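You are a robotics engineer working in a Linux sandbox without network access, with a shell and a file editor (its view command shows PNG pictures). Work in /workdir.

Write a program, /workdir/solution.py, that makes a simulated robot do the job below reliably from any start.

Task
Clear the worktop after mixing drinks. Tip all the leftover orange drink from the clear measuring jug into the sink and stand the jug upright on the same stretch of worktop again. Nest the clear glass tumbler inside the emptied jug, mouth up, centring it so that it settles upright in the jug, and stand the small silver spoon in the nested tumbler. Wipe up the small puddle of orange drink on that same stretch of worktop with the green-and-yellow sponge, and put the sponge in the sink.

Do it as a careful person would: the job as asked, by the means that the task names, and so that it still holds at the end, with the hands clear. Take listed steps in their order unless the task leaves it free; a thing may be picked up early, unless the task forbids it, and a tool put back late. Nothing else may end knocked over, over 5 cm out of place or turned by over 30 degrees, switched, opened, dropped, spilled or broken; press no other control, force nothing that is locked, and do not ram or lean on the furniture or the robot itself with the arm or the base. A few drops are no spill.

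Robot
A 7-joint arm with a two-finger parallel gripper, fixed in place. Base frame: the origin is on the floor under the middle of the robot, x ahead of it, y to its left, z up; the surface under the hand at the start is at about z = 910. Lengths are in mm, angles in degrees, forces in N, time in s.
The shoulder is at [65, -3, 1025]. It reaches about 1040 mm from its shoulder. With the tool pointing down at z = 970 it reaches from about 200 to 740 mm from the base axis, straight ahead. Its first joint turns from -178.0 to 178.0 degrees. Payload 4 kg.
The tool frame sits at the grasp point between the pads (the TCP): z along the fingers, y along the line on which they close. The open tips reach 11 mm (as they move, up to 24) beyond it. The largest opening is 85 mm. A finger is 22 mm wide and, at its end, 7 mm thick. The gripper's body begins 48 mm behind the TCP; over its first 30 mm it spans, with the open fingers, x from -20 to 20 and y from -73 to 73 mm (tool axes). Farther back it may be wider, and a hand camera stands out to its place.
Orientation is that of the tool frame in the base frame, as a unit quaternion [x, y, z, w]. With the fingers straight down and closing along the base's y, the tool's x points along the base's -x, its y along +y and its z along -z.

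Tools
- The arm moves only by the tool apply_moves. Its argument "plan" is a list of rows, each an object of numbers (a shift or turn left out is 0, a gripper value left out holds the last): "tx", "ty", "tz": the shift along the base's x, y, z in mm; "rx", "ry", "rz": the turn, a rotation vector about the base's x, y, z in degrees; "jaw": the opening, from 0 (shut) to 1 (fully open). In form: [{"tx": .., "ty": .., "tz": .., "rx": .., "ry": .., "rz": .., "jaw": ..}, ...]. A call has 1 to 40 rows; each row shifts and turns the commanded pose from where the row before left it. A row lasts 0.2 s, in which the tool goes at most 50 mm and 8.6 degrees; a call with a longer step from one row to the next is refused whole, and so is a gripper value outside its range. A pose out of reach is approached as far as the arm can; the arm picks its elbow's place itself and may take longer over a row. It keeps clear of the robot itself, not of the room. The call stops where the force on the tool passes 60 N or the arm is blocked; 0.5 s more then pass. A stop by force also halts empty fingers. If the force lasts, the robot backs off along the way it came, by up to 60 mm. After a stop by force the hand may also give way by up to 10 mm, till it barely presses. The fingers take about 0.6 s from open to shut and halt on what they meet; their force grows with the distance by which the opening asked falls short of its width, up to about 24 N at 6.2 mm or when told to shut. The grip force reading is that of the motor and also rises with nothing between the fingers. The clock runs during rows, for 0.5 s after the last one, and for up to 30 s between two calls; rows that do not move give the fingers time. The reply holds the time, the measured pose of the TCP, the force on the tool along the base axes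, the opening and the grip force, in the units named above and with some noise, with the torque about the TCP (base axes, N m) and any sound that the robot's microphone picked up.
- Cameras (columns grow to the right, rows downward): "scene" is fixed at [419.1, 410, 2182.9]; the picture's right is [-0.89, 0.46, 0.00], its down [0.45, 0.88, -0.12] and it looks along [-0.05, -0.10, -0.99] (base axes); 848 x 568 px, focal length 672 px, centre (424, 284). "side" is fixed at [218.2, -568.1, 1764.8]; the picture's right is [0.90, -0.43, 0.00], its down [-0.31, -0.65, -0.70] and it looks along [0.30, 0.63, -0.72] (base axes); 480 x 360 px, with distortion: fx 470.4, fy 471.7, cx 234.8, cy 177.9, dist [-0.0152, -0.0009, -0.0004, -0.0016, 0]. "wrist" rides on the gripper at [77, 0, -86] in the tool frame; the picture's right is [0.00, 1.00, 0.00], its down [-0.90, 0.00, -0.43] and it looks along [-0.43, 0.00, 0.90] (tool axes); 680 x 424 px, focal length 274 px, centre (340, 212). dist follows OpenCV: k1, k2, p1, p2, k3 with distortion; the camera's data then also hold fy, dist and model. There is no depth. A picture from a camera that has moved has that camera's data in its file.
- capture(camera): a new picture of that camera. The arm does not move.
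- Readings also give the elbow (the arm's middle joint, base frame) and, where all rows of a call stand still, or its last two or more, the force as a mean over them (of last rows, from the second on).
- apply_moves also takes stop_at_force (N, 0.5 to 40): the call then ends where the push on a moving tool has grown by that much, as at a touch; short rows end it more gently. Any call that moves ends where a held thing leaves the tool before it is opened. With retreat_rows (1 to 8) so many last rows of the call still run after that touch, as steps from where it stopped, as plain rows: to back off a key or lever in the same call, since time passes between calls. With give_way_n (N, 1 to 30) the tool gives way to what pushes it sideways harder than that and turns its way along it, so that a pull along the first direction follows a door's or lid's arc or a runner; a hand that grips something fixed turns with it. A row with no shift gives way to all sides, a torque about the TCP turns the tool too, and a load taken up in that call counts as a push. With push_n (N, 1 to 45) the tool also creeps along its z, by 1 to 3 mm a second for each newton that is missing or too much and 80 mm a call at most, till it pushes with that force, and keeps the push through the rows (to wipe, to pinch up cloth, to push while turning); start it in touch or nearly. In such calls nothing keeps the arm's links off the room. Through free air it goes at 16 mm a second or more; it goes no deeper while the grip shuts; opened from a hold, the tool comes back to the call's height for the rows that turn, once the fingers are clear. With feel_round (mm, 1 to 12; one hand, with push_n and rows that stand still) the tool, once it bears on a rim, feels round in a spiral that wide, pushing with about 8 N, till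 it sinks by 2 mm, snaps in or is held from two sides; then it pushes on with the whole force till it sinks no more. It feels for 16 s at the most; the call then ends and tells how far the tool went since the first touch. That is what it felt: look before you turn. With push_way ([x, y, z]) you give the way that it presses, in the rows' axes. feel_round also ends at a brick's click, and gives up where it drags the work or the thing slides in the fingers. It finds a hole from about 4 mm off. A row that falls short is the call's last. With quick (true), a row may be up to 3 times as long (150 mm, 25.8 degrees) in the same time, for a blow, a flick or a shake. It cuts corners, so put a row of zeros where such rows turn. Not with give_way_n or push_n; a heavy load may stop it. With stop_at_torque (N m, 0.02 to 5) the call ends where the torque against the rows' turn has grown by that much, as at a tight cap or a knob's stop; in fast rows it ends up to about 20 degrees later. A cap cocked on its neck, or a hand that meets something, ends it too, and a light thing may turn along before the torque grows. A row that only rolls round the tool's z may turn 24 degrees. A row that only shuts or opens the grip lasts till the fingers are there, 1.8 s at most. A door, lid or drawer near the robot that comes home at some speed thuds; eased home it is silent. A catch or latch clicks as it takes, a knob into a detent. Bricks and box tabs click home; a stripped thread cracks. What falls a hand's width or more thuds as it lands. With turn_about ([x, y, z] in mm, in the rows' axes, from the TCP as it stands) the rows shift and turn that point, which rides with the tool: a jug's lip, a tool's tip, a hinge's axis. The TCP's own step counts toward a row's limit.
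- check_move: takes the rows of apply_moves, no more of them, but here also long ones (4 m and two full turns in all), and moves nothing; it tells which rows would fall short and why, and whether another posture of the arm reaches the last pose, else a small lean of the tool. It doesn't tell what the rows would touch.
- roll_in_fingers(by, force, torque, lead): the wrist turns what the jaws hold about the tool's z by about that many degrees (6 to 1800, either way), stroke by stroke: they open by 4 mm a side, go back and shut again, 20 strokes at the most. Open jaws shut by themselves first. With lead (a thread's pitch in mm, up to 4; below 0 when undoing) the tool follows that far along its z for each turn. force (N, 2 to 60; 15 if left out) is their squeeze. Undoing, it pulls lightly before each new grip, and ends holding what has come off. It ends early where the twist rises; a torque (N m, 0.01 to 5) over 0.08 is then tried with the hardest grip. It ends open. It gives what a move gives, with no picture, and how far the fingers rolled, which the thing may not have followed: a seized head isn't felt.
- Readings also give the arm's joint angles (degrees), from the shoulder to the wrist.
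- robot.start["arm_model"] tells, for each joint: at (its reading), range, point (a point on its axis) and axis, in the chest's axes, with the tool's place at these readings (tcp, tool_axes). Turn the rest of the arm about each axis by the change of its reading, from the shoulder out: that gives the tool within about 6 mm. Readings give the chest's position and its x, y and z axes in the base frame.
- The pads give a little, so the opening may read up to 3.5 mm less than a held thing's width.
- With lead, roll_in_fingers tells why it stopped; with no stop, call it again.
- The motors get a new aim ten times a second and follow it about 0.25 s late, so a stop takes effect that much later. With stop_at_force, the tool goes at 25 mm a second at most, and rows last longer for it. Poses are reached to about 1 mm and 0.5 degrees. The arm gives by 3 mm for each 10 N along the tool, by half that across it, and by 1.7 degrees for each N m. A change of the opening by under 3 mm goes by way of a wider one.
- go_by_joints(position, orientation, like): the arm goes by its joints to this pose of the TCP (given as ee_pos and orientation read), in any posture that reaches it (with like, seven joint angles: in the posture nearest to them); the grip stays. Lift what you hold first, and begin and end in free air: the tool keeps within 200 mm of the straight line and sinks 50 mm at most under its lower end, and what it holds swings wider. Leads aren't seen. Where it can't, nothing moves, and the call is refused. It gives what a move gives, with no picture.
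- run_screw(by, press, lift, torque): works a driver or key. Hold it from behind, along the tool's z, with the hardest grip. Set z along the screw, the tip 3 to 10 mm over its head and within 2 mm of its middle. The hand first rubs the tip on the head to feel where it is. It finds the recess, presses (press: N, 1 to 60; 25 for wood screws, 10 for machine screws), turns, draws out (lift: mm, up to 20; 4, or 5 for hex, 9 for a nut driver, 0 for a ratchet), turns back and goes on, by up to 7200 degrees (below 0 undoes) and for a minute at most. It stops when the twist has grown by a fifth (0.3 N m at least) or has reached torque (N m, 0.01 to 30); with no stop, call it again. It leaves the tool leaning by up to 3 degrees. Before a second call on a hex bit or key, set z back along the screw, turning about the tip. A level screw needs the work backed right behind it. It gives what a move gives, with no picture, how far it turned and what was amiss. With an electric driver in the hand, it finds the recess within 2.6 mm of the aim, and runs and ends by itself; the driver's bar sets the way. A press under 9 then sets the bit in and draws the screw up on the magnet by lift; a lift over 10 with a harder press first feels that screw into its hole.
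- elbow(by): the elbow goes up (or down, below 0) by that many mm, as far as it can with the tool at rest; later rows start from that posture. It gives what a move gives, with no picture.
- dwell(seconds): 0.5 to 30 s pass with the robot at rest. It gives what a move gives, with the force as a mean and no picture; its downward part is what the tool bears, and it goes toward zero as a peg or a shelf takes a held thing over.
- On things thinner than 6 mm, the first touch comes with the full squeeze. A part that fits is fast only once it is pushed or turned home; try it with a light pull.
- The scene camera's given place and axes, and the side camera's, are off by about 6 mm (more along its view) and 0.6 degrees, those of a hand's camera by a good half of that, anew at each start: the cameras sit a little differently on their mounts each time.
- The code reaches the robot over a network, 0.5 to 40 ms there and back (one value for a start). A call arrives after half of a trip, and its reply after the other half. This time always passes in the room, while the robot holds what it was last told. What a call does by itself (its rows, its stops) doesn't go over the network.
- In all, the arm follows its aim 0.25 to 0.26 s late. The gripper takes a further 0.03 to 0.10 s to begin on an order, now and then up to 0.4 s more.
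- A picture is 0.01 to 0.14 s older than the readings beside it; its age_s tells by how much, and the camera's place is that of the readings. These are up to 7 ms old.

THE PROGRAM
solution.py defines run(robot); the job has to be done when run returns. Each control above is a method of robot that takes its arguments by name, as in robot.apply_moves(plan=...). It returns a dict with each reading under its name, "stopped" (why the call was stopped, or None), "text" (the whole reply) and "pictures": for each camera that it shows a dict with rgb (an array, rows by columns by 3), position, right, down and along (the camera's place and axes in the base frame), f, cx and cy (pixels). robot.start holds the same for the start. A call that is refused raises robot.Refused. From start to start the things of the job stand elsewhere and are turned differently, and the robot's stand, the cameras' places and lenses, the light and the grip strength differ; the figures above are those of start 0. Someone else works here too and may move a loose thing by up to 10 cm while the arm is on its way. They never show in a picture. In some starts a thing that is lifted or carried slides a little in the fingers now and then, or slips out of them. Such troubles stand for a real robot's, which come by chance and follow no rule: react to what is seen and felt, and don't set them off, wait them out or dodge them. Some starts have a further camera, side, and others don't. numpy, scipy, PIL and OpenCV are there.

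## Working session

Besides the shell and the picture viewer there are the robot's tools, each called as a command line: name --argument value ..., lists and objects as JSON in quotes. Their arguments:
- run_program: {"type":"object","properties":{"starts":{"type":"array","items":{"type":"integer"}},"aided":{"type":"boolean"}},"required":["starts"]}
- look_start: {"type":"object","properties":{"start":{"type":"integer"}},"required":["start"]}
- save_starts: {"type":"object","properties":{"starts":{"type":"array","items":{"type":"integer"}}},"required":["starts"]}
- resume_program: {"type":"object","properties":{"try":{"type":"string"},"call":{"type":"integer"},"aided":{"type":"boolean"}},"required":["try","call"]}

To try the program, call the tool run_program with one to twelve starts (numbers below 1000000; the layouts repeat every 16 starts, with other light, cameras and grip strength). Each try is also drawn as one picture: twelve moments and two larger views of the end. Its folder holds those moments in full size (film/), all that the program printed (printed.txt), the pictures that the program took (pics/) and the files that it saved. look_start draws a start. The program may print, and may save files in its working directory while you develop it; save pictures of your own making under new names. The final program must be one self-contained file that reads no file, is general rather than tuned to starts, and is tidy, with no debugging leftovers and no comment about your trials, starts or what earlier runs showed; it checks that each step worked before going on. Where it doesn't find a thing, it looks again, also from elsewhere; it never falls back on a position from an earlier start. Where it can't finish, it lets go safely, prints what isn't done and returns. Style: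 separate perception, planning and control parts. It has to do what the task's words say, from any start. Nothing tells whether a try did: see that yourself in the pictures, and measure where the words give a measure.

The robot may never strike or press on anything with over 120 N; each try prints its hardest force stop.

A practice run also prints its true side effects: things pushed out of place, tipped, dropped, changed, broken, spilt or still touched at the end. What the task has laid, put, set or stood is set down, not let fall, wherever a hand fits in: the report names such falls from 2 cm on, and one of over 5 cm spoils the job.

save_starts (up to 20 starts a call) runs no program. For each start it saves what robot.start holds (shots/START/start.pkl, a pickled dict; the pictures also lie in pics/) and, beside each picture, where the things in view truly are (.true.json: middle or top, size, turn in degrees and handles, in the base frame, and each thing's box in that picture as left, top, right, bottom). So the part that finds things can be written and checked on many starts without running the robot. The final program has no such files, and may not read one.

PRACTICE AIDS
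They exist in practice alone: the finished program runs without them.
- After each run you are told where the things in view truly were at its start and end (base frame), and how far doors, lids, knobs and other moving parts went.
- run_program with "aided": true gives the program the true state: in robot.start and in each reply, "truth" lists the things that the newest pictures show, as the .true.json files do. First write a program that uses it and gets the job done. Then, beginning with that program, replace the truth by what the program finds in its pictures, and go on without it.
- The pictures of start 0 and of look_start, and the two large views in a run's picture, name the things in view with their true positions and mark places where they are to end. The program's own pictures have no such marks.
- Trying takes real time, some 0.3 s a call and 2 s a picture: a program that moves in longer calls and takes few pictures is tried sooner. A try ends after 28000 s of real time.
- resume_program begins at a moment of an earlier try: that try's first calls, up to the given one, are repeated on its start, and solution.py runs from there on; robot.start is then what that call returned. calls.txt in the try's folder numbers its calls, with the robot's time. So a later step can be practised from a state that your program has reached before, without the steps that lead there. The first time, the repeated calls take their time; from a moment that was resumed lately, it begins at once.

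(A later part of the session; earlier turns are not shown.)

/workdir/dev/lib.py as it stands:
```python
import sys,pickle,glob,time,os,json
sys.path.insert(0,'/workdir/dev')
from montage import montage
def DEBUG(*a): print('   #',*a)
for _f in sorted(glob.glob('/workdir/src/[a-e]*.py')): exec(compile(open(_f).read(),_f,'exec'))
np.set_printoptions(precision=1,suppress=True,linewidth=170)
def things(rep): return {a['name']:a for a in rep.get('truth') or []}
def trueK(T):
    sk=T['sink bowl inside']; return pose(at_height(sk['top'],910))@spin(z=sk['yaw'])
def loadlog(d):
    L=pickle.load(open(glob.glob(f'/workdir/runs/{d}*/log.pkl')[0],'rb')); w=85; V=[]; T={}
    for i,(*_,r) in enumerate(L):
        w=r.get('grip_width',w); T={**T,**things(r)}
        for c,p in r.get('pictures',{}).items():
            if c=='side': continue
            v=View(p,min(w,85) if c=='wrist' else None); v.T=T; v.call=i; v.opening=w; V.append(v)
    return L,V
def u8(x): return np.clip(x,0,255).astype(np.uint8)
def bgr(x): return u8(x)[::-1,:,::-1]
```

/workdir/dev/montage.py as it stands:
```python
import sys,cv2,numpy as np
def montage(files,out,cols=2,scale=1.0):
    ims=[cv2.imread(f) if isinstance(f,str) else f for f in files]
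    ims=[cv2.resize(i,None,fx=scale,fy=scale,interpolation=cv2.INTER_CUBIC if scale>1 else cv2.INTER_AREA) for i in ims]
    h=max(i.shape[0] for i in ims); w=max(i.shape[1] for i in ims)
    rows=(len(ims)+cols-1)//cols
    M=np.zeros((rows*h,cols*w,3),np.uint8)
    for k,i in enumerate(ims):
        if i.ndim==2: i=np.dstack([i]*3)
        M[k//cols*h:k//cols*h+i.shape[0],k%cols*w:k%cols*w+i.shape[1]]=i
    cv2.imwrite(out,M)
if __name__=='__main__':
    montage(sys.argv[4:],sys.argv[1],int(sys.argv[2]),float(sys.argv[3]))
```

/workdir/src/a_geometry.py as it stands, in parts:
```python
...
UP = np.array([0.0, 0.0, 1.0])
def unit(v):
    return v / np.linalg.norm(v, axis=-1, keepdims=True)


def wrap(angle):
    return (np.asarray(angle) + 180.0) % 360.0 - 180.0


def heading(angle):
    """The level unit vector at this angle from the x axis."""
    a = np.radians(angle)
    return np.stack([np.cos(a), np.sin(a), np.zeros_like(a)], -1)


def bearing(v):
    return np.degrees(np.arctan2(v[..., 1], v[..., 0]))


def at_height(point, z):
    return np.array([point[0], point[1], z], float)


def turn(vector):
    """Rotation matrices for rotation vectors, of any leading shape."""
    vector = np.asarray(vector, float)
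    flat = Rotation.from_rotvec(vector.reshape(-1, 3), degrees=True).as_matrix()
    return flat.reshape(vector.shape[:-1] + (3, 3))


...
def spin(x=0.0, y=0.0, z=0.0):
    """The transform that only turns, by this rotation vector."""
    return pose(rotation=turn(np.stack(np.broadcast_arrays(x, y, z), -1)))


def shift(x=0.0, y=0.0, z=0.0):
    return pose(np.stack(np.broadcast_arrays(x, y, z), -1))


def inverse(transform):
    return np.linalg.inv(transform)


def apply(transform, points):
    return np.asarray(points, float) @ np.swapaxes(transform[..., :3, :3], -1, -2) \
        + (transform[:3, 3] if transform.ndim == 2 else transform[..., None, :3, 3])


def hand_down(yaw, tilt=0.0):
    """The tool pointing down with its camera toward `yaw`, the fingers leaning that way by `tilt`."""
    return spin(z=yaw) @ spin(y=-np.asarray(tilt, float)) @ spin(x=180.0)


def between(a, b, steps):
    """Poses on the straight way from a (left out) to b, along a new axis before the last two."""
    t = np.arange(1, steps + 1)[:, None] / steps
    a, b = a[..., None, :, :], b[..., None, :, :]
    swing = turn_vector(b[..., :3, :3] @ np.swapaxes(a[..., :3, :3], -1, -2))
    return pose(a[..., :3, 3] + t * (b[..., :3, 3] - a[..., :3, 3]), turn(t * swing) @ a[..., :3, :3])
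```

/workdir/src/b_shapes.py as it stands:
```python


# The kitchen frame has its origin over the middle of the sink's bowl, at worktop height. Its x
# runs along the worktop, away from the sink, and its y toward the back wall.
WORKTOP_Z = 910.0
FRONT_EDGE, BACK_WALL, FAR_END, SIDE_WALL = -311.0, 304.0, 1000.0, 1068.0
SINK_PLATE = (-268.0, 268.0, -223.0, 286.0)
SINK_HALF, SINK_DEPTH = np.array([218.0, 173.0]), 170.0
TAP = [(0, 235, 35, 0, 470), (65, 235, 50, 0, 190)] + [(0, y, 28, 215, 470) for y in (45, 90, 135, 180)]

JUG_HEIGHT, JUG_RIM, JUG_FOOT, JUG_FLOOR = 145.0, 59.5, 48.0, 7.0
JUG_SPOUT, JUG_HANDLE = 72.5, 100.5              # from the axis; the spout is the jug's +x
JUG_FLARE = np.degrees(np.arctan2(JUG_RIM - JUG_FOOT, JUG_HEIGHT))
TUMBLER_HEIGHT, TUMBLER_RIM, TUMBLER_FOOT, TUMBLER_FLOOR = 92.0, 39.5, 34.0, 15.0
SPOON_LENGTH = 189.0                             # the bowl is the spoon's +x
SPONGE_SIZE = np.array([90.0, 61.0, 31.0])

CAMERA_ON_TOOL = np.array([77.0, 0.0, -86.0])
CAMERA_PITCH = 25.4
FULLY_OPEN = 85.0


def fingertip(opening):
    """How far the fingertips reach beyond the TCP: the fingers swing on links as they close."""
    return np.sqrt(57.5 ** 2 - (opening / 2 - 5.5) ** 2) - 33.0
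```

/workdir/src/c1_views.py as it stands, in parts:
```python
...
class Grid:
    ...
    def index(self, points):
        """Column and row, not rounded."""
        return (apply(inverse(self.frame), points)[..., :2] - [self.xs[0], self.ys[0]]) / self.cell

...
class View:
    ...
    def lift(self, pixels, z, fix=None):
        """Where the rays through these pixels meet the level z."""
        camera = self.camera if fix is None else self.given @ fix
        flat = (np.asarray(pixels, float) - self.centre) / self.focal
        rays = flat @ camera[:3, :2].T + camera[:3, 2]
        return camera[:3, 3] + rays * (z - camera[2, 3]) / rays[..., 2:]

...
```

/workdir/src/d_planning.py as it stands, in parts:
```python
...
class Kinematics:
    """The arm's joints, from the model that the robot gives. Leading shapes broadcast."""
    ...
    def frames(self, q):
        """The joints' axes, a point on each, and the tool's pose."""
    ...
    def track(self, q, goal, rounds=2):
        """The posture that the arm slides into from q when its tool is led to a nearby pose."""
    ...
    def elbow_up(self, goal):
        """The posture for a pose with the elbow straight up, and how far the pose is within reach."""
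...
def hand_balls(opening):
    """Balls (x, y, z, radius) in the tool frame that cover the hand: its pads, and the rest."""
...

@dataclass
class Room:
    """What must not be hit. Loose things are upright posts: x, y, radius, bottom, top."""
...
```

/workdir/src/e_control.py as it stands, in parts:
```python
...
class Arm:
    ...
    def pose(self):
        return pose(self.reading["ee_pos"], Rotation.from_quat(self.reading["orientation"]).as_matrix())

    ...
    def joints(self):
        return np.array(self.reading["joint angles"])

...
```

View /workdir/view/c.png

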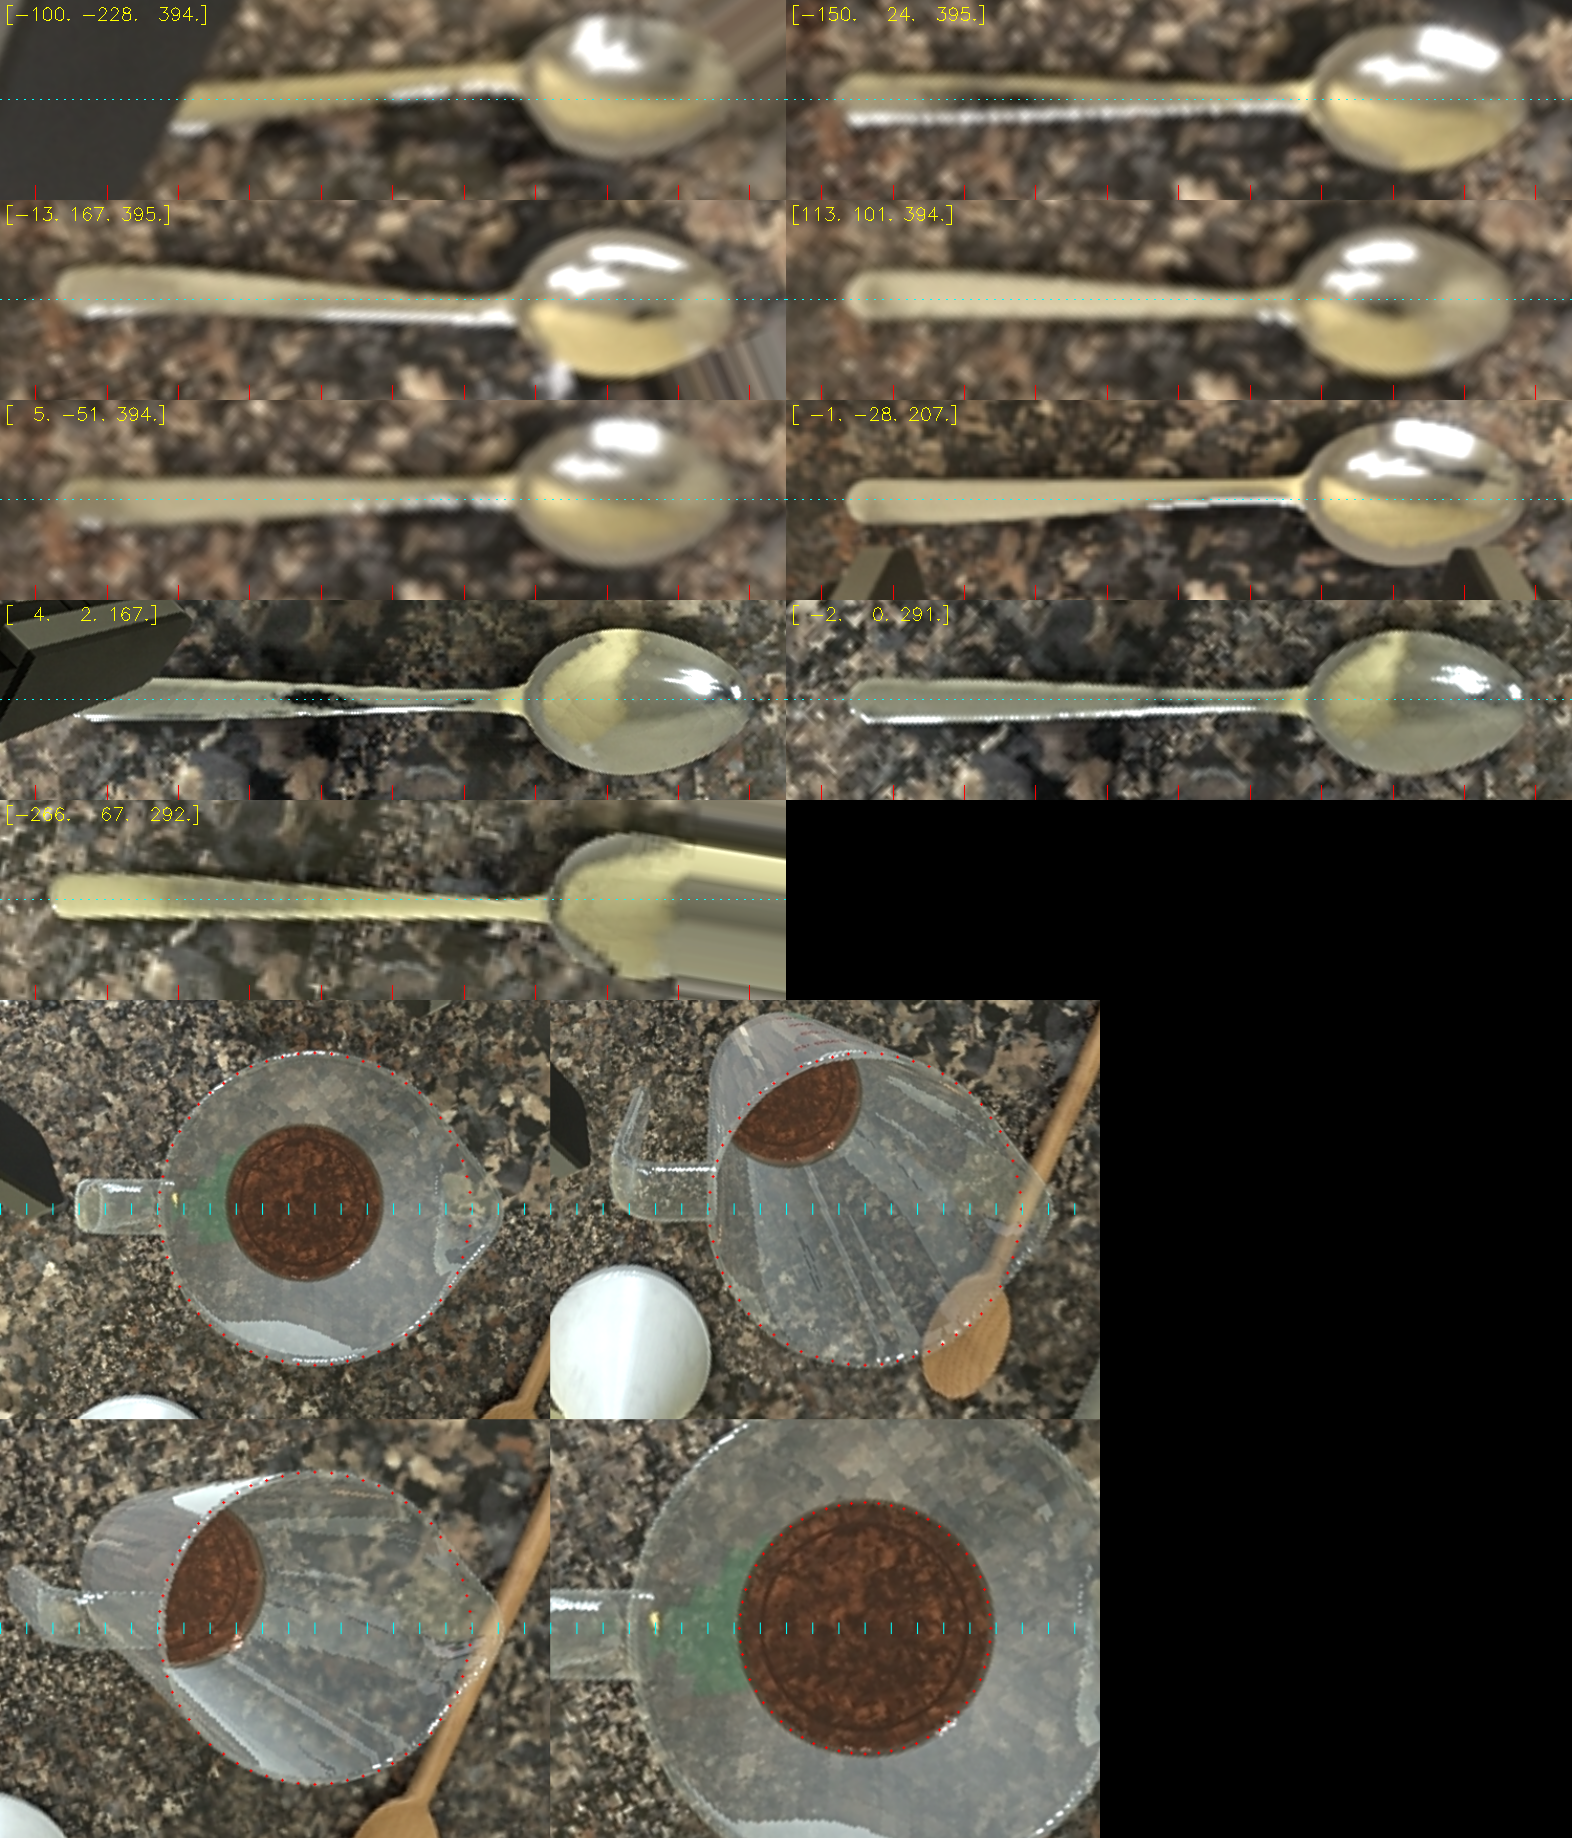

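```bash
cd /workdir; sed -i 's/JUG_FOOT, JUG_FLOOR = 145.0, 59.5, 48.0, 7.0/JUG_FOOT, JUG_FLOOR = 145.0, 59.5, 50.0, 7.0/' src/b_shapes.py
cat >> src/b_shapes.py <<'EOF'


@dataclass
class Things:
    """Where the things are. Each pose has its origin under the thing's middle and its z up."""
    kitchen: np.ndarray
    jug: np.ndarray = None
    tumbler: np.ndarray = None
    spoon: np.ndarray = None
    sponge: np.ndarray = None
    puddle: np.ndarray = None
    puddle_radius: float = 0.0
    bystanders: list = field(default_factory=list)       # x, y, radius, height

    @property
    def level(self):
        return self.kitchen[2, 3]
EOF
python3 - <<'EOF'
s=open('/workdir/src/d_planning.py').read()
s=s[:s.index('@dataclass\nclass Room')]
s+='''# Each loose thing as upright posts along its x: x, radius, height.
POSTS = {"jug": [(0, 61, 145), (55, 18, 145), (-82, 20, 130)],
         "tumbler": [(0, 40, 92)],
         "spoon": [(-80, 15, 8), (-50, 15, 12), (-20, 15, 15), (10, 15, 18), (45, 20, 18), (74, 21, 16)],
         "sponge": [(-20, 37, 32), (20, 37, 32)]}

# Each of them as balls, for when it is carried: x, y, z, radius.
BALLS = {"jug": [(0, 0, 50, 55), (0, 0, 95, 58), (55, 0, 130, 16), (-85, 0, 115, 17), (-90, 0, 70, 14)]
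                + [(*(38 * heading(a)[:2]), 11, 12) for a in range(0, 360, 45)]
                + [(*(48 * heading(a)[:2]), 134, 12) for a in range(45, 360, 45)],
         "tumbler": [(0, 0, 55, 40)] + [(*(24 * heading(a)[:2]), 10, 11) for a in range(0, 360, 60)],
         "spoon": [(-88, 0, 3, 7), (-30, 0, 10, 7), (10, 0, 14, 7), (50, 0, 10, 18), (77, 0, 10, 18)],
         "sponge": [(x, y, 15, 16) for x in (-30, 0, 30) for y in (-15, 15)]}


class Room:
    """What must not be hit, in the kitchen frame: the walls, the worktop with the sink's bowl,
    and upright posts (x, y, radius, bottom, top) for the tap and the loose things."""

    def __init__(self, things, without=()):
        self.to_kitchen = inverse(things.kitchen)
        loose = [(*apply(self.to_kitchen, at_height(post, 0))[:2], post[2], 0, post[3])
                 for post in things.bystanders]
        for name, posts in POSTS.items():
            place = getattr(things, name)
            if place is not None and name not in without:
                loose += [(*apply(self.to_kitchen @ place, [x, 0, 0])[:2], radius, 0, top) for x, radius, top in posts]
        self.posts = np.array(TAP + loose, np.float32)

    def gap(self, centres, radii, worktop=True):
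        """The least free distance of some balls, which are along the last axis but one."""
        x, y, z = np.moveaxis(apply(self.to_kitchen, centres).astype(np.float32), -1, 0).copy()
        free = np.minimum(BACK_WALL - y, SIDE_WALL - x)
        if worktop:
            inset = np.minimum(SINK_HALF[0] - np.abs(x), SINK_HALF[1] - np.abs(y))
            aside = np.maximum(np.maximum(inset, FRONT_EDGE - y), 0.0)
            over = z - np.where(x < SINK_PLATE[1], 6.0, 0.0)
            free = np.minimum(free, np.where(over > 0, np.hypot(over, aside),
                                             np.where(aside > 0, np.minimum(aside, z + SINK_DEPTH), over)))
        for px, py, radius, bottom, top in self.posts:
            out, above = np.sqrt((x - px) ** 2 + (y - py) ** 2) - radius, np.maximum(z - top, bottom - z)
            free = np.minimum(free, np.sqrt(np.maximum(out, 0) ** 2 + np.maximum(above, 0) ** 2)
                              + np.minimum(np.maximum(out, above), 0))
        return (free - radii).min(-1)


class NoPlan(Exception):
    """No candidate is within reach and clear of the room."""


@dataclass
class Plan:
    path: np.ndarray            # poses of the tool
    joints: np.ndarray          # the posture at each
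    badness: float
    index: int                  # which candidate it is


def combinations(*options):
    """One flat array for each option, running through all their combinations."""
    return [grid.ravel() for grid in np.meshgrid(*options, indexing="ij")]


def chain(*parts):
    """Joins single poses (candidates x 4 x 4) and runs of poses into one path for each candidate."""
    parts = [part if part.ndim == 4 else np.reshape(part, (-1, 1, 4, 4)) for part in parts]
    count = max(len(part) for part in parts)
    return np.concatenate([np.broadcast_to(part, (count,) + part.shape[1:]) for part in parts], 1)


def carry(start, position, swing, steps):
    """Poses from `start` straight to a position, turning about the vertical by `swing`, however far."""
    t = np.arange(1, steps + 1) / steps
    origin = start[..., None, :3, 3]
    return pose(origin + t[:, None] * (position[..., None, :] - origin),
                spin(z=t * np.asarray(swing)[..., None])[..., :3, :3] @ start[..., None, :3, :3])


def shortfall(value):
    """Zero along a path whose values all reach 1, and growing as they fall under it."""
    short = np.maximum(1.0 - value, 0.0) ** 2
    return short.max(-1) + 0.5 * short.mean(-1)


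class Judge:
    """Rates candidate paths by following them with the arm's model through the room."""

    def __init__(self, kinematics, room, opening, load=None, load_on_worktop=True):
        self.kinematics, self.room, self.opening = kinematics, room, opening
        self.load, self.load_on_worktop = load, load_on_worktop

    def body(self, q):
        """Balls over the hand, but for its pads, and over the arm; and the tool's poses."""
        _, points, tool = self.kinematics.frames(q)
        rest = hand_balls(self.opening)[1]
        t = np.array([0.25, 0.5, 0.75, 1.0])[:, None]
        forearm = points[..., 5:6, :] + t * (points[..., 3:4, :] - points[..., 5:6, :])
        centres = np.concatenate([apply(tool, rest[:, :3]), forearm], -2)
        return centres, np.concatenate([rest[:, 3], [50, 50, 52, 62]]), tool

    def gaps(self, q, grasp):
        """The free distances of the robot and of its load, which it holds at `grasp`."""
        centres, radii, tool = self.body(q)
        pads = hand_balls(self.opening)[0]
        robot = np.minimum(self.room.gap(centres, radii),
                           self.room.gap(apply(tool, pads[:, :3]), pads[:, 3], worktop=False) + 8.0)
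        if self.load is None:
            return robot, np.full_like(robot, 99.0)
        balls = np.array(BALLS[self.load], float)
        held = apply(tool @ inverse(grasp)[:, None], balls[:, :3])
        return robot, self.room.gap(held, balls[:, 3], worktop=not self.load_on_worktop)

    def rate(self, q, ease, grasp):
        robot, load = self.gaps(q, grasp)
        badness = shortfall(ease) + shortfall(robot / 25.0) + 0.7 * shortfall(load / 25.0)
        return np.where((ease.min(-1) > 0) & (robot.min(-1) > 2.0) & (load.min(-1) > -8.0), badness, np.inf)

    def best(self, paths, cost=0.0, start=None, grasp=np.eye(4), count=1):
        """The best few paths. The arm begins each in the posture `start`, or else elbow up."""
        kinematics = self.kinematics
        cost, grasp = np.broadcast_to(cost, len(paths)), np.broadcast_to(grasp, (len(paths), 4, 4))
        q, reach = kinematics.elbow_up(paths)
        ease = np.where(reach > 1.0, kinematics.ease(q), -1.0)
        rough = cost + shortfall(ease) + (np.abs(np.diff(q, axis=1)) > 90.0).any((1, 2))
        if start is not None:
            start = np.broadcast_to(start, (len(paths), 7))
            ease = np.minimum(ease + 0.3, 1.0)
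        keep = np.argsort(rough)[:600]
        keep = keep[ease[keep].min(-1) > 0]
        if len(keep):
            rough = cost[keep] + self.rate(q[keep], np.maximum(ease[keep], 1e-3), grasp[keep]) \\
                + 0.5 * (rough - cost)[keep]
            keep = keep[np.argsort(rough)[:min(np.isfinite(rough).sum(), 60 + 2 * count)]]
        if not len(keep):
            raise NoPlan("nothing within reach")
        now = q[keep, 0] if start is None else start[keep]
        postures = []
        for goal in np.moveaxis(paths[keep], 1, 0):
            now = kinematics.track(now, goal, 4)
            postures.append(now)
        q = np.stack(postures, 1)
        missed = np.abs(kinematics.frames(q)[2] - paths[keep]).max((-1, -2)) > 1.0
        badness = cost[keep] + self.rate(q, np.where(missed, -1.0, kinematics.ease(q)), grasp[keep])
        plans = [Plan(paths[keep[k]], q[k], float(badness[k]), int(keep[k]))
                 for k in np.argsort(badness)[:count] if np.isfinite(badness[k])]
        if not plans:
            raise NoPlan("no clear way")
        return plans
'''
open('/workdir/src/d_planning.py','w').write(s)
EOF
cat > src/d_steps.py <<'EOF'


JUG_OPENING, SPOON_OPENING = 34.0, 30.0
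TUMBLER_BITE = 14.0                 # how far the fingertips reach down the tumbler when it is nested
SPOON_HOLD = np.array([-57.0, 0.0, 0.0])
SPOON_TIP = np.array([SPOON_LENGTH / 2, 0.0, 11.0])
SPONGE_SQUEEZE = 46.0
POUR_ANGLE = 118.0
STANDOFF = 60.0                     # the hand stops this far from a thing for a last look


class Planner:
    """Chooses views, grasps and paths. A grasp is the tool's pose in the held thing's frame."""

    def __init__(self, start):
        self.kinematics = Kinematics(start)

    def judge(self, things, opening, load=None, without=(), **options):
        return Judge(self.kinematics, Room(things, (load, *without)), opening, load, **options)

    def outward(self, point):
        return bearing(np.asarray(point) - self.kinematics.shoulder)

    def reach(self, point):
        return np.linalg.norm((np.asarray(point) - self.kinematics.shoulder)[..., :2], axis=-1)

    # ---- Looking and travelling

    def view(self, things, target, distance, roll=0.0, lean=0.0):
        """A pose from which the hand camera sees the target. It leans outward by about `lean`,
        and the picture's top is about `roll` from outward."""
        leans, rolls, more = combinations(np.arange(-20, 51, 5.0), np.arange(-90, 91, 15.0), [0.0, 50.0, 100.0])
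        tools = pose(target) @ spin(z=self.outward(target)) @ spin(y=-leans) @ shift(z=distance + more) \
            @ hand_down(rolls, CAMERA_PITCH - 6.0) @ pose(-CAMERA_ON_TOOL)
        cost = np.abs(leans - lean) / 60.0 + np.abs(rolls - roll) / 300.0 + more / 150.0
        return self.judge(things, FULLY_OPEN).best(chain(tools), cost)[0]

    def route(self, things, start, goal, opening, load=None, grasp=np.eye(4)):
        """Postures that lead from one posture to another by the joints, clear of the room."""
        kinematics, judge = self.kinematics, self.judge(things, opening, load, load_on_worktop=False)
        ends = kinematics.frames(np.stack([start, goal]))[2]
        up, back = combinations([0.0, 70.0, 140.0, 210.0], [0.0, 80.0, 160.0, 240.0])
        offsets = up[:, None] * UP - back[:, None] * heading(self.outward(ends[:, :3, 3]))[:, None]
        raised = np.broadcast_to(np.stack([start, goal])[:, None], (2, len(up), 7))
        for part in (0.33, 0.67, 1.0):
            raised = kinematics.track(raised, pose(part * offsets) @ ends[:, None], 3)
        first, second = combinations(np.arange(len(up)), np.arange(len(up)))
        stops = np.stack(np.broadcast_arrays(start, raised[0, first], raised[1, second], goal), 1)
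        legs = [a[:, None] + np.linspace(0, 1, n)[:, None] * (b - a)[:, None]
                for a, b, n in zip(np.moveaxis(stops, 1, 0), np.moveaxis(stops, 1, 0)[1:], (4, 14, 4))]
        q = np.concatenate(legs, 1)
        robot, held = judge.gaps(q, np.broadcast_to(grasp, (len(q), 4, 4)))
        gap = np.minimum(robot, held)
        wanted = np.clip(min(gap[0, 0], gap[0, -1]) - 3.0, 5.0, 35.0)
        detour = (up + back)[first] + (up + back)[second] + 60.0 * (first > 0) + 60.0 * (second > 0)
        badness = detour + 60.0 * np.maximum(wanted - gap.min(-1), 0.0)
        usable = (gap.min(-1) > min(gap[0, 0] - 1.0, 3.0)) \
            & (np.minimum(stops - kinematics.low, kinematics.high - stops)[:, 1:3].min((1, 2)) > 0.5)
        if not usable.any():
            raise NoPlan("no clear route")
        k = np.argmin(np.where(usable, badness, np.inf))
        return [q for q, used in zip(stops[k, 1:], (first[k] > 0, second[k] > 0, True)) if used]

    def picks(self, things, name, grasps, cost, opening, lift, count):
        """Rates grasps by the way in from above and a lift. A path is: standoff, grasp, lifted."""
        tools = getattr(things, name) @ grasps
        inward = -heading(self.outward(tools[:, :3, 3]))
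        back = unit(UP - tools[:, :3, 2]) * STANDOFF
        paths = chain(pose(back) @ tools, tools, pose(lift * (UP + 0.3 * inward)) @ tools)
        return self.judge(things, opening, without=[name]).best(paths, cost, count=count)

    # ---- The jug

    def jug_grasps(self):
        """Pinches of the rim, clear of the spout and the handle, leaning along the rim."""
        around, side, tilt = combinations([s * a for a in range(60, 151, 15) for s in (-1, 1)], [-90, 90],
                                          [0.0, 15.0, 30.0, 40.0])
        grasps = spin(z=around) @ shift(JUG_RIM - 2.5, 0, JUG_HEIGHT - 14.0) @ spin(y=JUG_FLARE) \
            @ hand_down(side, tilt) @ shift(z=-8.0)
        return grasps, 0.25 * (tilt / 40.0) ** 2 + 0.2 * ((np.abs(around) - 130.0) / 70.0) ** 2

    def pours(self, things, jugs, grasps, postures, cost):
        """From jugs held upright: over the sink, then tipped about the spout. Returns the best plan,
        the number of its poses before the tipping begins, and which of the jugs it starts from."""
        k, swing, x, y, height = combinations(np.arange(len(jugs)), np.arange(-240, 241, 15.0),
                                              [0.0, 90.0], [-55.0], [60.0, 110.0, 170.0])
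        lip = apply(things.kitchen, np.stack([x, y, height], -1))
        yaw, to_lip = bearing(jugs[k, :3, 0]) + swing, np.array([JUG_SPOUT, 0.0, JUG_HEIGHT])
        lip = lip - 25.0 * heading(yaw)
        high = lip * [1, 1, 0] + (jugs[k, 2, 3] + JUG_HEIGHT)[:, None] * UP
        angles = np.linspace(0.0, POUR_ANGLE, 9)[1:]
        lips = high[:, None] + np.minimum(angles / 70.0, 1.0)[:, None] * (lip - high)[:, None]
        tipping = pose(lips) @ spin(z=yaw)[:, None] @ spin(y=angles) @ pose(-to_lip)
        travel = carry(jugs[k], high - JUG_SPOUT * heading(yaw) - JUG_HEIGHT * UP, swing, 10)
        judge = self.judge(things, 4.0, "jug", load_on_worktop=False)
        plan = judge.best(chain(travel, tipping) @ grasps[k][:, None],
                          cost[k] + np.abs(swing) / 900.0 + height / 400.0, postures[k], grasps[k])[0]
        return plan, travel.shape[1], k[plan.index]

    def empty_jug(self, things):
        """The pick (standoff, grasp, the lift) that allows the best pour, and its grasp."""
        grasps, cost = self.jug_grasps()
        k, rise, draw = combinations(np.arange(len(grasps)), [45.0, 125.0], [0.0, 50.0, 100.0, 160.0])
        tools = things.jug @ grasps[k]
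        lifted = pose(rise[:, None] * UP - draw[:, None] * heading(self.outward(things.jug[:3, 3]))) @ tools
        clear = shift(z=20.0) @ tools
        paths = chain(pose(unit(UP - tools[:, :3, 2]) * 0.75 * STANDOFF) @ tools, tools, clear, between(clear, lifted, 3))
        picks = self.judge(things, JUG_OPENING, "jug").best(paths, cost[k] + draw / 800.0 + rise / 1500.0,
                                                            grasp=grasps[k], count=150)
        distinct = {}
        for pick in picks:
            distinct.setdefault((k[pick.index], rise[pick.index]), pick)
        picks = list(distinct.values())[:36]
        held = grasps[[k[pick.index] for pick in picks]]
        _, _, best = self.pours(things, np.array([pick.path[-1] for pick in picks]) @ inverse(held), held,
                                np.array([pick.joints[-1] for pick in picks]),
                                np.array([pick.badness for pick in picks]))
        return picks[best], held[best]

    def pour(self, things, tool, posture, grasp):
        """The way over the sink, and the tipping."""
        plan, split, _ = self.pours(things, (tool @ inverse(grasp))[None], grasp[None], posture[None], np.zeros(1))
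        return plan.path[:split], plan.path[split:]

    def spots(self, things, margin):
        x, y = combinations(np.arange(SINK_PLATE[1] + margin, FAR_END - margin, 20.0),
                            np.arange(FRONT_EDGE + margin, BACK_WALL - margin, 20.0))
        return apply(things.kitchen, np.stack([x, y, 0 * x], -1))

    def needed_space(self, things):
        """Balls around what the hand will sweep when it works at the other things."""
        balls = [np.append(at_height(things.puddle[:3, 3], things.level + 100.0), things.puddle_radius + 70.0)[None]]
        bare = replace(things, jug=None)
        for name, opening in (("tumbler", FULLY_OPEN), ("spoon", SPOON_OPENING), ("sponge", FULLY_OPEN)):
            try:
                grasps, cost = getattr(self, name + "_grasps")()
                pick = self.picks(bare, name, grasps, cost, opening, 40.0, 1)[0]
                centres, radii, _ = self.judge(bare, opening).body(pick.joints[1])
                balls.append(np.column_stack([centres, radii]))
            except NoPlan:
                balls.append(np.append(getattr(things, name)[:3, 3] + 100.0 * UP, 100.0)[None])
        return np.concatenate(balls)

    def set_down(self, things, name, tool, posture, grasp, spots, yaws, cost, rises):
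        """The way of a held thing to the best of some spots; the path's last pose stands it there."""
        held = tool @ inverse(grasp)
        k, way, rise = combinations(np.arange(len(spots)), [-360.0, 0.0, 360.0], rises)
        swing = wrap(yaws[k] - bearing(held[:3, 0])) + way
        keep = np.abs(swing) < 270.0
        k, swing, rise = k[keep], swing[keep], rise[keep]
        start = pose((held[:3, 3] * [1, 1, 0]) + (things.level + rise)[:, None] * UP) @ spin(z=bearing(held[:3, 0]))
        travel = carry(start, spots[k] + rise[:, None] * UP, swing, 8)
        paths = chain(start, travel, shift(z=15.0 - rise) @ travel[:, -1], shift(z=-rise) @ travel[:, -1]) @ grasp
        return self.judge(things, 4.0 if name == "jug" else FULLY_OPEN, name).best(
            paths, cost[k] + np.abs(swing) / 900.0 + rise / 1500.0, posture, grasp)[0]

    def stand_jug(self, things, tool, posture, grasp):
        """To where the hand can nest the tumbler from straight above and the jug is in no one's way."""
        spots = self.spots(things, 85.0)
        spots = spots[self.reach(spots) < 640.0]
        k, across = combinations(np.arange(len(spots)), [-120.0, -90.0, -60.0, 60.0, 90.0, 120.0])
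        spots, yaws = spots[k], self.outward(spots[k]) + across
        posts, space = np.array(POSTS["jug"], float), self.needed_space(things)
        centres = apply(pose(spots) @ spin(z=yaws), posts[:, :1] * [1, 0, 0])
        out = np.linalg.norm(centres[:, :, None, :2] - space[:, :2], axis=-1) - posts[:, 1:2]
        above = np.maximum(space[:, 2] - things.level - posts[:, 2:], 0.0)
        free = (np.hypot(np.maximum(out, 0.0), above) - space[:, 3]).min((1, 2))
        beside = Room(things, ["jug"]).gap(centres + 5.0 * UP, posts[:, 1], worktop=False)
        cost = np.maximum(1 - free / 35.0, 0) ** 2 + np.maximum(1 - beside / 45.0, 0) ** 2 \
            + (np.maximum(self.reach(spots) - 500.0, 0) / 90.0) ** 2 + ((np.abs(across) - 90.0) / 120.0) ** 2
        keep = np.argsort(cost)[:250]
        return self.set_down(things, "jug", tool, posture, grasp, spots[keep], yaws[keep], cost[keep], [45.0, 125.0])

    # ---- The tumbler

    @staticmethod
    def tumbler_grasps(tilts=(0.0, 10.0, 20.0, 30.0, 37.0, 45.0), bite=TUMBLER_BITE):
        """Across the rim, from above or leaning."""
        yaw, tilt = combinations(np.arange(0, 360, 10.0), tilts)
        return shift(z=TUMBLER_HEIGHT) @ hand_down(yaw, tilt) @ shift(z=bite - fingertip(2 * TUMBLER_RIM)), tilt / 60.0

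    def nests(self, things, tools, grasps, postures, cost):
        """From tumblers held upright: up, over the jug, and down into it, a finger on the spout's side."""
        k, side, way, draw, lean = combinations(np.arange(len(tools)), [-90.0, 90.0], [-360.0, 0.0, 360.0],
                                                [0.0, 70.0, 140.0], [0.0, 10.0])
        swing = wrap(bearing(things.jug[:3, 0]) + side - bearing(tools[k, :3, 0])) + way
        keep = np.abs(swing) < 200.0
        k, swing, draw, lean = k[keep], swing[keep], draw[keep], lean[keep]
        held, height = tools[k] @ inverse(grasps[k]), things.level + JUG_HEIGHT + 22.0
        raised = pose(-draw[:, None] * heading(self.outward(held[:, :3, 3])) + (height - held[:, 2, 3])[:, None] * UP) @ held
        travel = carry(raised, at_height(things.jug[:3, 3], height), swing, 6)
        down = between(travel[:, -1], shift(z=things.level + JUG_FLOOR + 35.0 - height) @ travel[:, -1], 4)
        rims = chain(between(held, raised, 3), travel, down) @ shift(z=TUMBLER_HEIGHT)
        share = np.array([0.33, 0.67] + [1.0] * 7 + [0.7, 0.35, 0.0, 0.0])
        rims[..., :3, :3] = turn((lean[:, None] * share)[..., None] * heading(self.outward(rims[..., :3, 3]) - 90.0)) \
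            @ rims[..., :3, :3]
        paths = rims @ shift(z=-TUMBLER_HEIGHT) @ grasps[k][:, None]
        cost = cost[k] + np.abs(swing) / 600.0 + draw / 800.0 + lean / 25.0
        # The descent into the jug is by design close; the way there must keep clear of it.
        outside = self.judge(things, FULLY_OPEN, "tumbler").best(paths[:, :9], cost, postures[k], grasps[k], count=40)
        chosen = [plan.index for plan in outside]
        plan = self.judge(things, FULLY_OPEN, without=["jug", "tumbler"]).best(
            paths[chosen], [plan.badness for plan in outside], postures[k][chosen])[0]
        return plan.path[:9], plan.path[9:], k[chosen[plan.index]]

    def nest_tumbler(self, things):
        """The pick that allows the best nesting, and its grasp."""
        grasps, cost = self.tumbler_grasps(tilts=(0.0, 10.0))
        picks = self.picks(things, "tumbler", grasps, cost, FULLY_OPEN, 20.0, 16)
        held = grasps[[pick.index for pick in picks]]
        _, _, best = self.nests(things, np.array([pick.path[-1] for pick in picks]), held,
                                np.array([pick.joints[-1] for pick in picks]), np.array([pick.badness for pick in picks]))
        return picks[best], held[best]

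    def nest(self, things, tool, posture, grasp):
        """The way over the jug, and the way down into it."""
        return self.nests(things, tool[None], grasp[None], posture[None], np.zeros(1))[:2]

    def fetch_tumbler(self, things):
        """A leaning pick for a tumbler that stands too far off, and its grasp."""
        grasps, cost = self.tumbler_grasps(bite=22.0)
        pick = self.picks(things, "tumbler", grasps, cost, FULLY_OPEN, 30.0, 1)[0]
        return pick, grasps[pick.index]

    def bring_near(self, things, name, tool, posture, grasp):
        """To a free spot where the hand can take the thing from straight above."""
        spots = self.spots(things, 70.0)
        free = Room(things, [name]).gap(spots[:, None] + 5.0 * UP, 0.0, worktop=False)
        wet = np.linalg.norm(spots - things.puddle[:3, 3], axis=-1) - things.puddle_radius
        cost = np.maximum(1 - (free - 50.0) / 60.0, 0) ** 2 + np.maximum(1 - (wet - 40.0) / 30.0, 0) ** 2 \
            + (np.maximum(self.reach(spots) - 530.0, 0) / 90.0) ** 2
        k, swing = combinations(np.argsort(cost)[:40], np.arange(-90, 91, 15.0))
        yaws = bearing((tool @ inverse(grasp))[:3, 0]) + swing
        return self.set_down(things, name, tool, posture, grasp, spots[k], yaws, cost[k], [45.0, 100.0, 170.0])

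    # ---- The spoon

    @staticmethod
    def spoon_grasps():
        """Across the handle near its end, the lowest corner of the fingertips on the worktop."""
        side, tilt, roll, skew = combinations([0.0, 180.0], [-10.0, 0.0, 10.0, 20.0, 30.0],
                                              [0.0, -7.0, 7.0, -14.0, 14.0, -20.0, 20.0], [0.0, -10.0, 10.0])
        lean = spin(x=roll) @ spin(z=skew) @ spin(y=-tilt) @ hand_down(side)
        low = 11.0 * np.abs(np.sin(np.radians(tilt))) + 10.0 * np.abs(np.sin(np.radians(roll)))
        grasps = pose(SPOON_HOLD) @ shift(z=low) @ lean @ shift(z=-fingertip(SPOON_OPENING))
        return grasps, 0.3 * ((tilt - 7.0) / 20.0) ** 2 + 0.6 * (roll / 14.0) ** 2 + np.abs(skew) / 30.0

    def stands(self, things, grasps, cost):
        """Spoons, bowl down and leaning a little, from over the jug to the nested tumbler's floor."""
        k, yaw, lean = combinations(np.arange(len(grasps)), np.arange(0, 360, 15.0), [6.0, 14.0])
        floor = at_height(things.tumbler[:3, 3], things.level + JUG_FLOOR + TUMBLER_FLOOR)
        standing = pose(floor) @ spin(z=yaw) @ shift(x=0.5 * lean) @ spin(y=90.0 - lean) @ pose(-SPOON_TIP) @ grasps[k]
        above = shift(z=JUG_HEIGHT + 10.0) @ standing
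        paths = chain(above, between(above, standing, 3))
        plan = self.judge(things, SPOON_OPENING, without=["spoon"]).best(paths, cost[k] + (14.0 - lean) / 40.0)[0]
        return plan, k[plan.index]

    def stand_spoon(self, things):
        """The pick that allows the spoon to be stood best, and its grasp."""
        grasps, cost = self.spoon_grasps()
        picks = self.picks(things, "spoon", grasps, cost, SPOON_OPENING, 70.0, 12)
        held = grasps[[pick.index for pick in picks]]
        _, best = self.stands(things, held, np.array([pick.badness for pick in picks]))
        return picks[best], held[best]

    # ---- The sponge

    @staticmethod
    def sponge_grasps():
        """Across its width, with a good part of it left under the fingertips."""
        side, tilt, roll, skew = combinations([0.0, 180.0], [0.0, 10.0, 20.0, 30.0, 40.0, 48.0],
                                              [0.0, -8.0, 8.0], [0.0, -10.0, 10.0, -18.0, 18.0])
        low = 11.0 * np.sin(np.radians(tilt)) + 30.0 * np.abs(np.sin(np.radians(roll)))
        grasps = shift(z=8.0 + low) @ spin(x=roll) @ hand_down(side + skew, tilt) @ shift(z=-fingertip(SPONGE_SQUEEZE))
        return grasps, (tilt / 50.0) ** 2 + np.abs(roll) / 16.0 + (skew / 20.0) ** 2

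    def wipes(self, things, grasps, cost):
        """A path is: over the puddle, on it, the two ends of a stroke across it, over it again."""
        k, yaw = combinations(np.arange(len(grasps)), np.arange(0, 360, 15.0))
        middle, half = pose(things.puddle[:3, 3]) @ spin(z=yaw), things.puddle_radius + 15.0
        paths = chain(shift(z=90.0) @ middle, middle, middle @ shift(y=half), middle @ shift(y=-half),
                      shift(z=90.0) @ middle) @ grasps[k][:, None]
        plan = self.judge(things, SPONGE_SQUEEZE, "sponge").best(paths, cost[k], grasp=grasps[k])[0]
        return plan, k[plan.index]

    def into_sink(self, things, grasp):
        """From over the sink down to its floor, beside the drain."""
        x, y, yaw = combinations([-110.0, -60.0, 0.0, 60.0, 110.0], [-70.0, -35.0, 0.0, 35.0], np.arange(0, 360, 15.0))
        lying = things.kitchen @ shift(x, y, -SINK_DEPTH) @ spin(z=yaw) @ grasp
        above = shift(z=SINK_DEPTH + 70.0) @ lying
        cost = np.maximum(1 - np.hypot(x, y) / 100.0, 0) ** 2 + np.hypot(x - 80.0, y + 35.0) / 1500.0
        return self.judge(things, FULLY_OPEN, "sponge").best(chain(above, between(above, lying, 5)), cost, grasp=grasp)[0]

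    def take_sponge(self, things):
        """The pick that allows the best wipe, and its grasp."""
        grasps, cost = self.sponge_grasps()
        picks = self.picks(things, "sponge", grasps, cost, FULLY_OPEN, 60.0, 10)
        held = grasps[[pick.index for pick in picks]]
        _, best = self.wipes(things, held, np.array([pick.badness for pick in picks]))
        return picks[best], held[best]
EOF
cat >> dev/lib.py <<'EOF'
def true_things(T,z=910.):
    K=trueK(T); th=Things(K)
    def P(n,dy=0): t=T[n]; return pose(at_height(t['centre'],z))@spin(z=t['yaw']+dy)
    th.jug=P('measuring jug',180)@shift(14); th.tumbler=P('tumbler'); th.spoon=P('spoon')
    c=np.array(T['sponge']['corners']); e=[c[1]-c[0],c[2]-c[1]]; e=max(e,key=lambda a:np.hypot(*a[:2]))
    th.sponge=pose(at_height(T['sponge']['centre'],z))@spin(z=bearing(e))
    th.puddle=K@shift(392,-160); th.puddle_radius=30.
    th.bystanders=[(*apply(K,[893,48,0])[:2],r,h) for r,h in((60,25),(38,60),(12,127))]+[(*apply(K,[x,212,0])[:2],14 if x<790 else 28,18) for x in range(580,880,35)]
    return th
def loadshot(i):
    s=pickle.load(open(f'/workdir/shots/{i}/start.pkl','rb')); T={}
    for f in glob.glob(f'/workdir/shots/{i}/pics/*.true.json'):
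        for t in json.load(open(f))['things']: T.setdefault(t['name'],t)
    return s,T
EOF
cat > dev/tplan.py <<'EOF'
from lib import *
def desc(G): z=G[:3,2]; return 'tilt %.0f'%np.degrees(np.arccos(-z[2]))
def sim(s,th,verbose=True):
    P=Planner(s); K=inverse(th.kitchen); out=[]; step='jug'
    try:
        t0=time.time()
        pick,G=P.empty_jug(th); out.append('jug b%.1f %s at %.0f'%(pick.badness,desc(G),bearing(G[:3,3]))); step='pour'
        pl,sp,_=P.pours(th,(pick.path[-1]@inverse(G))[None],G[None],pick.joints[-1][None],np.zeros(1)); lip=apply(K@pl.path[-1]@inverse(G),[JUG_SPOUT,0,JUG_HEIGHT])
        out.append('pour b%.1f lip %s'%(pl.badness,lip.round())); step='stand'
        sd=P.stand_jug(th,pl.path[sp-1],pl.joints[sp-1],G); th=replace(th,jug=sd.path[-1]@inverse(G)); out.append('stand b%.1f %s r%.0f'%(sd.badness,apply(K,th.jug[:3,3])[:2].round(),P.reach(th.jug[:3,3]))); step='tumbler'
        try: pick,G=P.nest_tumbler(th)
        except NoPlan:
            step='fetch'; pick,G=P.fetch_tumbler(th); step='near'; sd=P.bring_near(th,'tumbler',pick.path[-1],pick.joints[-1],G); th=replace(th,tumbler=sd.path[-1]@inverse(G))
            out.append('FETCH b%.1f %s b%.1f r%.0f'%(pick.badness,desc(G),sd.badness,P.reach(th.tumbler[:3,3]))); step='tumbler2'; pick,G=P.nest_tumbler(th)
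        a,b=P.nest(th,pick.path[-1],pick.joints[-1],G); out.append('tum b%.1f %s over %s'%(pick.badness,desc(G),desc(a[-1]))); th=replace(th,tumbler=th.jug.copy()); step='spoon'
        pick,G=P.stand_spoon(th); pl,_=P.stands(th,G[None],np.zeros(1)); r=P.route(th,pick.joints[-1],pl.joints[0],12,'spoon',G)
        out.append('spoon b%.1f %s; b%.1f %s route %d'%(pick.badness,desc(G),pl.badness,desc(pl.path[0]),len(r))); th=replace(th,spoon=None); step='sponge'
        pick,G=P.take_sponge(th); w,_=P.wipes(th,G[None],np.zeros(1)); step='sink'; sk=P.into_sink(th,G)
        r=P.route(th,pick.joints[-1],w.joints[0],50,'sponge',G); r2=P.route(th,w.joints[-1],sk.joints[0],50,'sponge',G)
        out.append('sponge b%.1f %s wipe b%.1f sink b%.1f routes %d %d'%(pick.badness,desc(G),w.badness,sk.badness,len(r),len(r2))); step=None
    except NoPlan as e: out.append(f'FAIL at {step}: {e}')
    if verbose or step: print(' | '.join(out),'t%.0f'%(time.time()-t0))
    return step
if __name__=='__main__':
    for i in map(int,sys.argv[1:]) if sys.argv[1:] else range(16):
        s,T=loadshot(i); print(i,end=' '); sim(s,true_things(T))
EOF
cd dev; OMP_NUM_THREADS=1 python3 tplan.py
```

```text
0 jug b0.2 tilt 30 at -154 | pour b0.2 lip [113. -44.  60.] | stand b1.1 [ 713. -146.] r583 | tum b0.0 tilt nan over tilt 10 | spoon b0.0 tilt 10; b0.0 tilt 66 route 2 | sponge b0.0 tilt 0 wipe b0.0 sink b0.0 routes 1 1 t1
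1 jug b0.3 tilt 30 at 146 | pour b0.5 lip [112. -43. 170.] | stand b0.1 [ 593. -226.] r450 | tum b0.0 tilt 0 over tilt nan | spoon b0.0 tilt 10; b0.0 tilt 66 route 2 | sponge b0.2 tilt 20 wipe b0.0 sink b0.0 routes 1 1 t1
2 FAIL at jug: no clear way t0
3 jug b0.1 tilt 4 at -105 | pour b0.9 lip [-25. -55. 170.] | stand b0.1 [ 653. -226.] r478 | tum b0.0 tilt 0 over tilt 0 | spoon b0.0 tilt 10; b0.1 tilt 66 route 2 | sponge b0.0 tilt 0 wipe b0.0 sink b0.0 routes 1 1 t1
4 FAIL at jug: nothing within reach t0
5 FAIL at jug: nothing within reach t0
6 jug b0.3 tilt 40 at 155 | pour b0.2 lip [ 66. -61.  60.] | stand b0.5 [ 693. -226.] r548 | FETCH b0.3 tilt 20 b0.0 r363 | tum b0.0 tilt 0 over tilt 0 | spoon b0.0 tilt 10; b0.0 tilt 66 route 2 | sponge b0.6 tilt 40 wipe b0.0 sink b0.0 routes 1 2 t1
7 jug b0.3 tilt 40 at 140 | pour b0.1 lip [ 66. -61.  60.] | stand b2.6 [ 753. -226.] r617 | tum b0.0 tilt 0 over tilt 10 | spoon b0.3 tilt 12; b0.0 tilt 66 route 3 | sponge b0.5 tilt 30 wipe b0.0 sink b0.0 routes 1 1 t1
8 jug b0.6 tilt 40 at 65 | pour b0.2 lip [115. -55.  60.] | stand b0.1 [ 593. -226.] r513 | FETCH b0.6 tilt 37 b0.1 r528 | tum b0.0 tilt 0 over tilt 0 | spoon b0.1 tilt 20; b0.0 tilt 56 route 2 | sponge b0.0 tilt 0 wipe b0.0 sink b0.0 routes 1 1 t1
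9 jug b0.3 tilt 30 at -154 | pour b0.2 lip [115. -52.  60.] | stand b0.6 [ 573. -226.] r429 | FETCH b0.3 tilt 20 b0.0 r531 | tum b0.0 tilt 0 over tilt 0 | spoon b0.0 tilt 10; b0.0 tilt 66 route 2 | sponge b0.0 tilt 0 wipe b0.0 sink b0.0 routes 1 1 t1
10 FAIL at jug: nothing within reach t0
11 jug b0.2 tilt 30 at 139 | pour b0.2 lip [ 69. -68.  60.] | stand b0.1 [ 593. -206.] r481 | tum b0.0 tilt 0 over tilt 0 | spoon b0.0 tilt 10; b0.0 tilt 66 route 2 | sponge b0.0 tilt 10 wipe b0.0 sink b0.0 routes 1 1 t1
12 jug b0.2 tilt 30 at -139 | pour b0.3 lip [111. -41.  60.] | stand b0.2 [ 593. -226.] r460 | tum b0.0 tilt 0 over tilt 0 | spoon b0.0 tilt 10; b0.0 tilt 66 route 3 | sponge b0.0 tilt 0 wipe b0.0 sink b0.0 routes 1 1 t1
13 jug b0.1 tilt 15 at -152 | pour b0.7 lip [112. -44.  60.] | stand b0.2 [ 593. -146.] r503 | tum b0.0 tilt 0 over tilt 0 | spoon b0.0 tilt 10; b0.1 tilt 66 route 2 | sponge b0.2 tilt 20 wipe b0.0 sink b0.0 routes 1 1 t1
14 jug b0.3 tilt 40 at 145 | pour b0.8 lip [ 24. -49. 170.] | stand b0.6 [ 573. -126.] r551 | FETCH b0.5 tilt 30 b0.3 r362 | tum b0.0 tilt 0 over tilt 10 | spoon b0.0 tilt 10; b0.1 tilt 66 route 3 | sponge b0.0 tilt 0 wipe b0.0 sink b0.0 routes 1 1 t1
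15 FAIL at jug: nothing within reach t0/workdir/dev/tplan.py:2: RuntimeWarning: invalid value encountered in arccos
  def desc(G): z=G[:3,2]; return 'tilt %.0f'%np.degrees(np.arccos(-z[2]))
```

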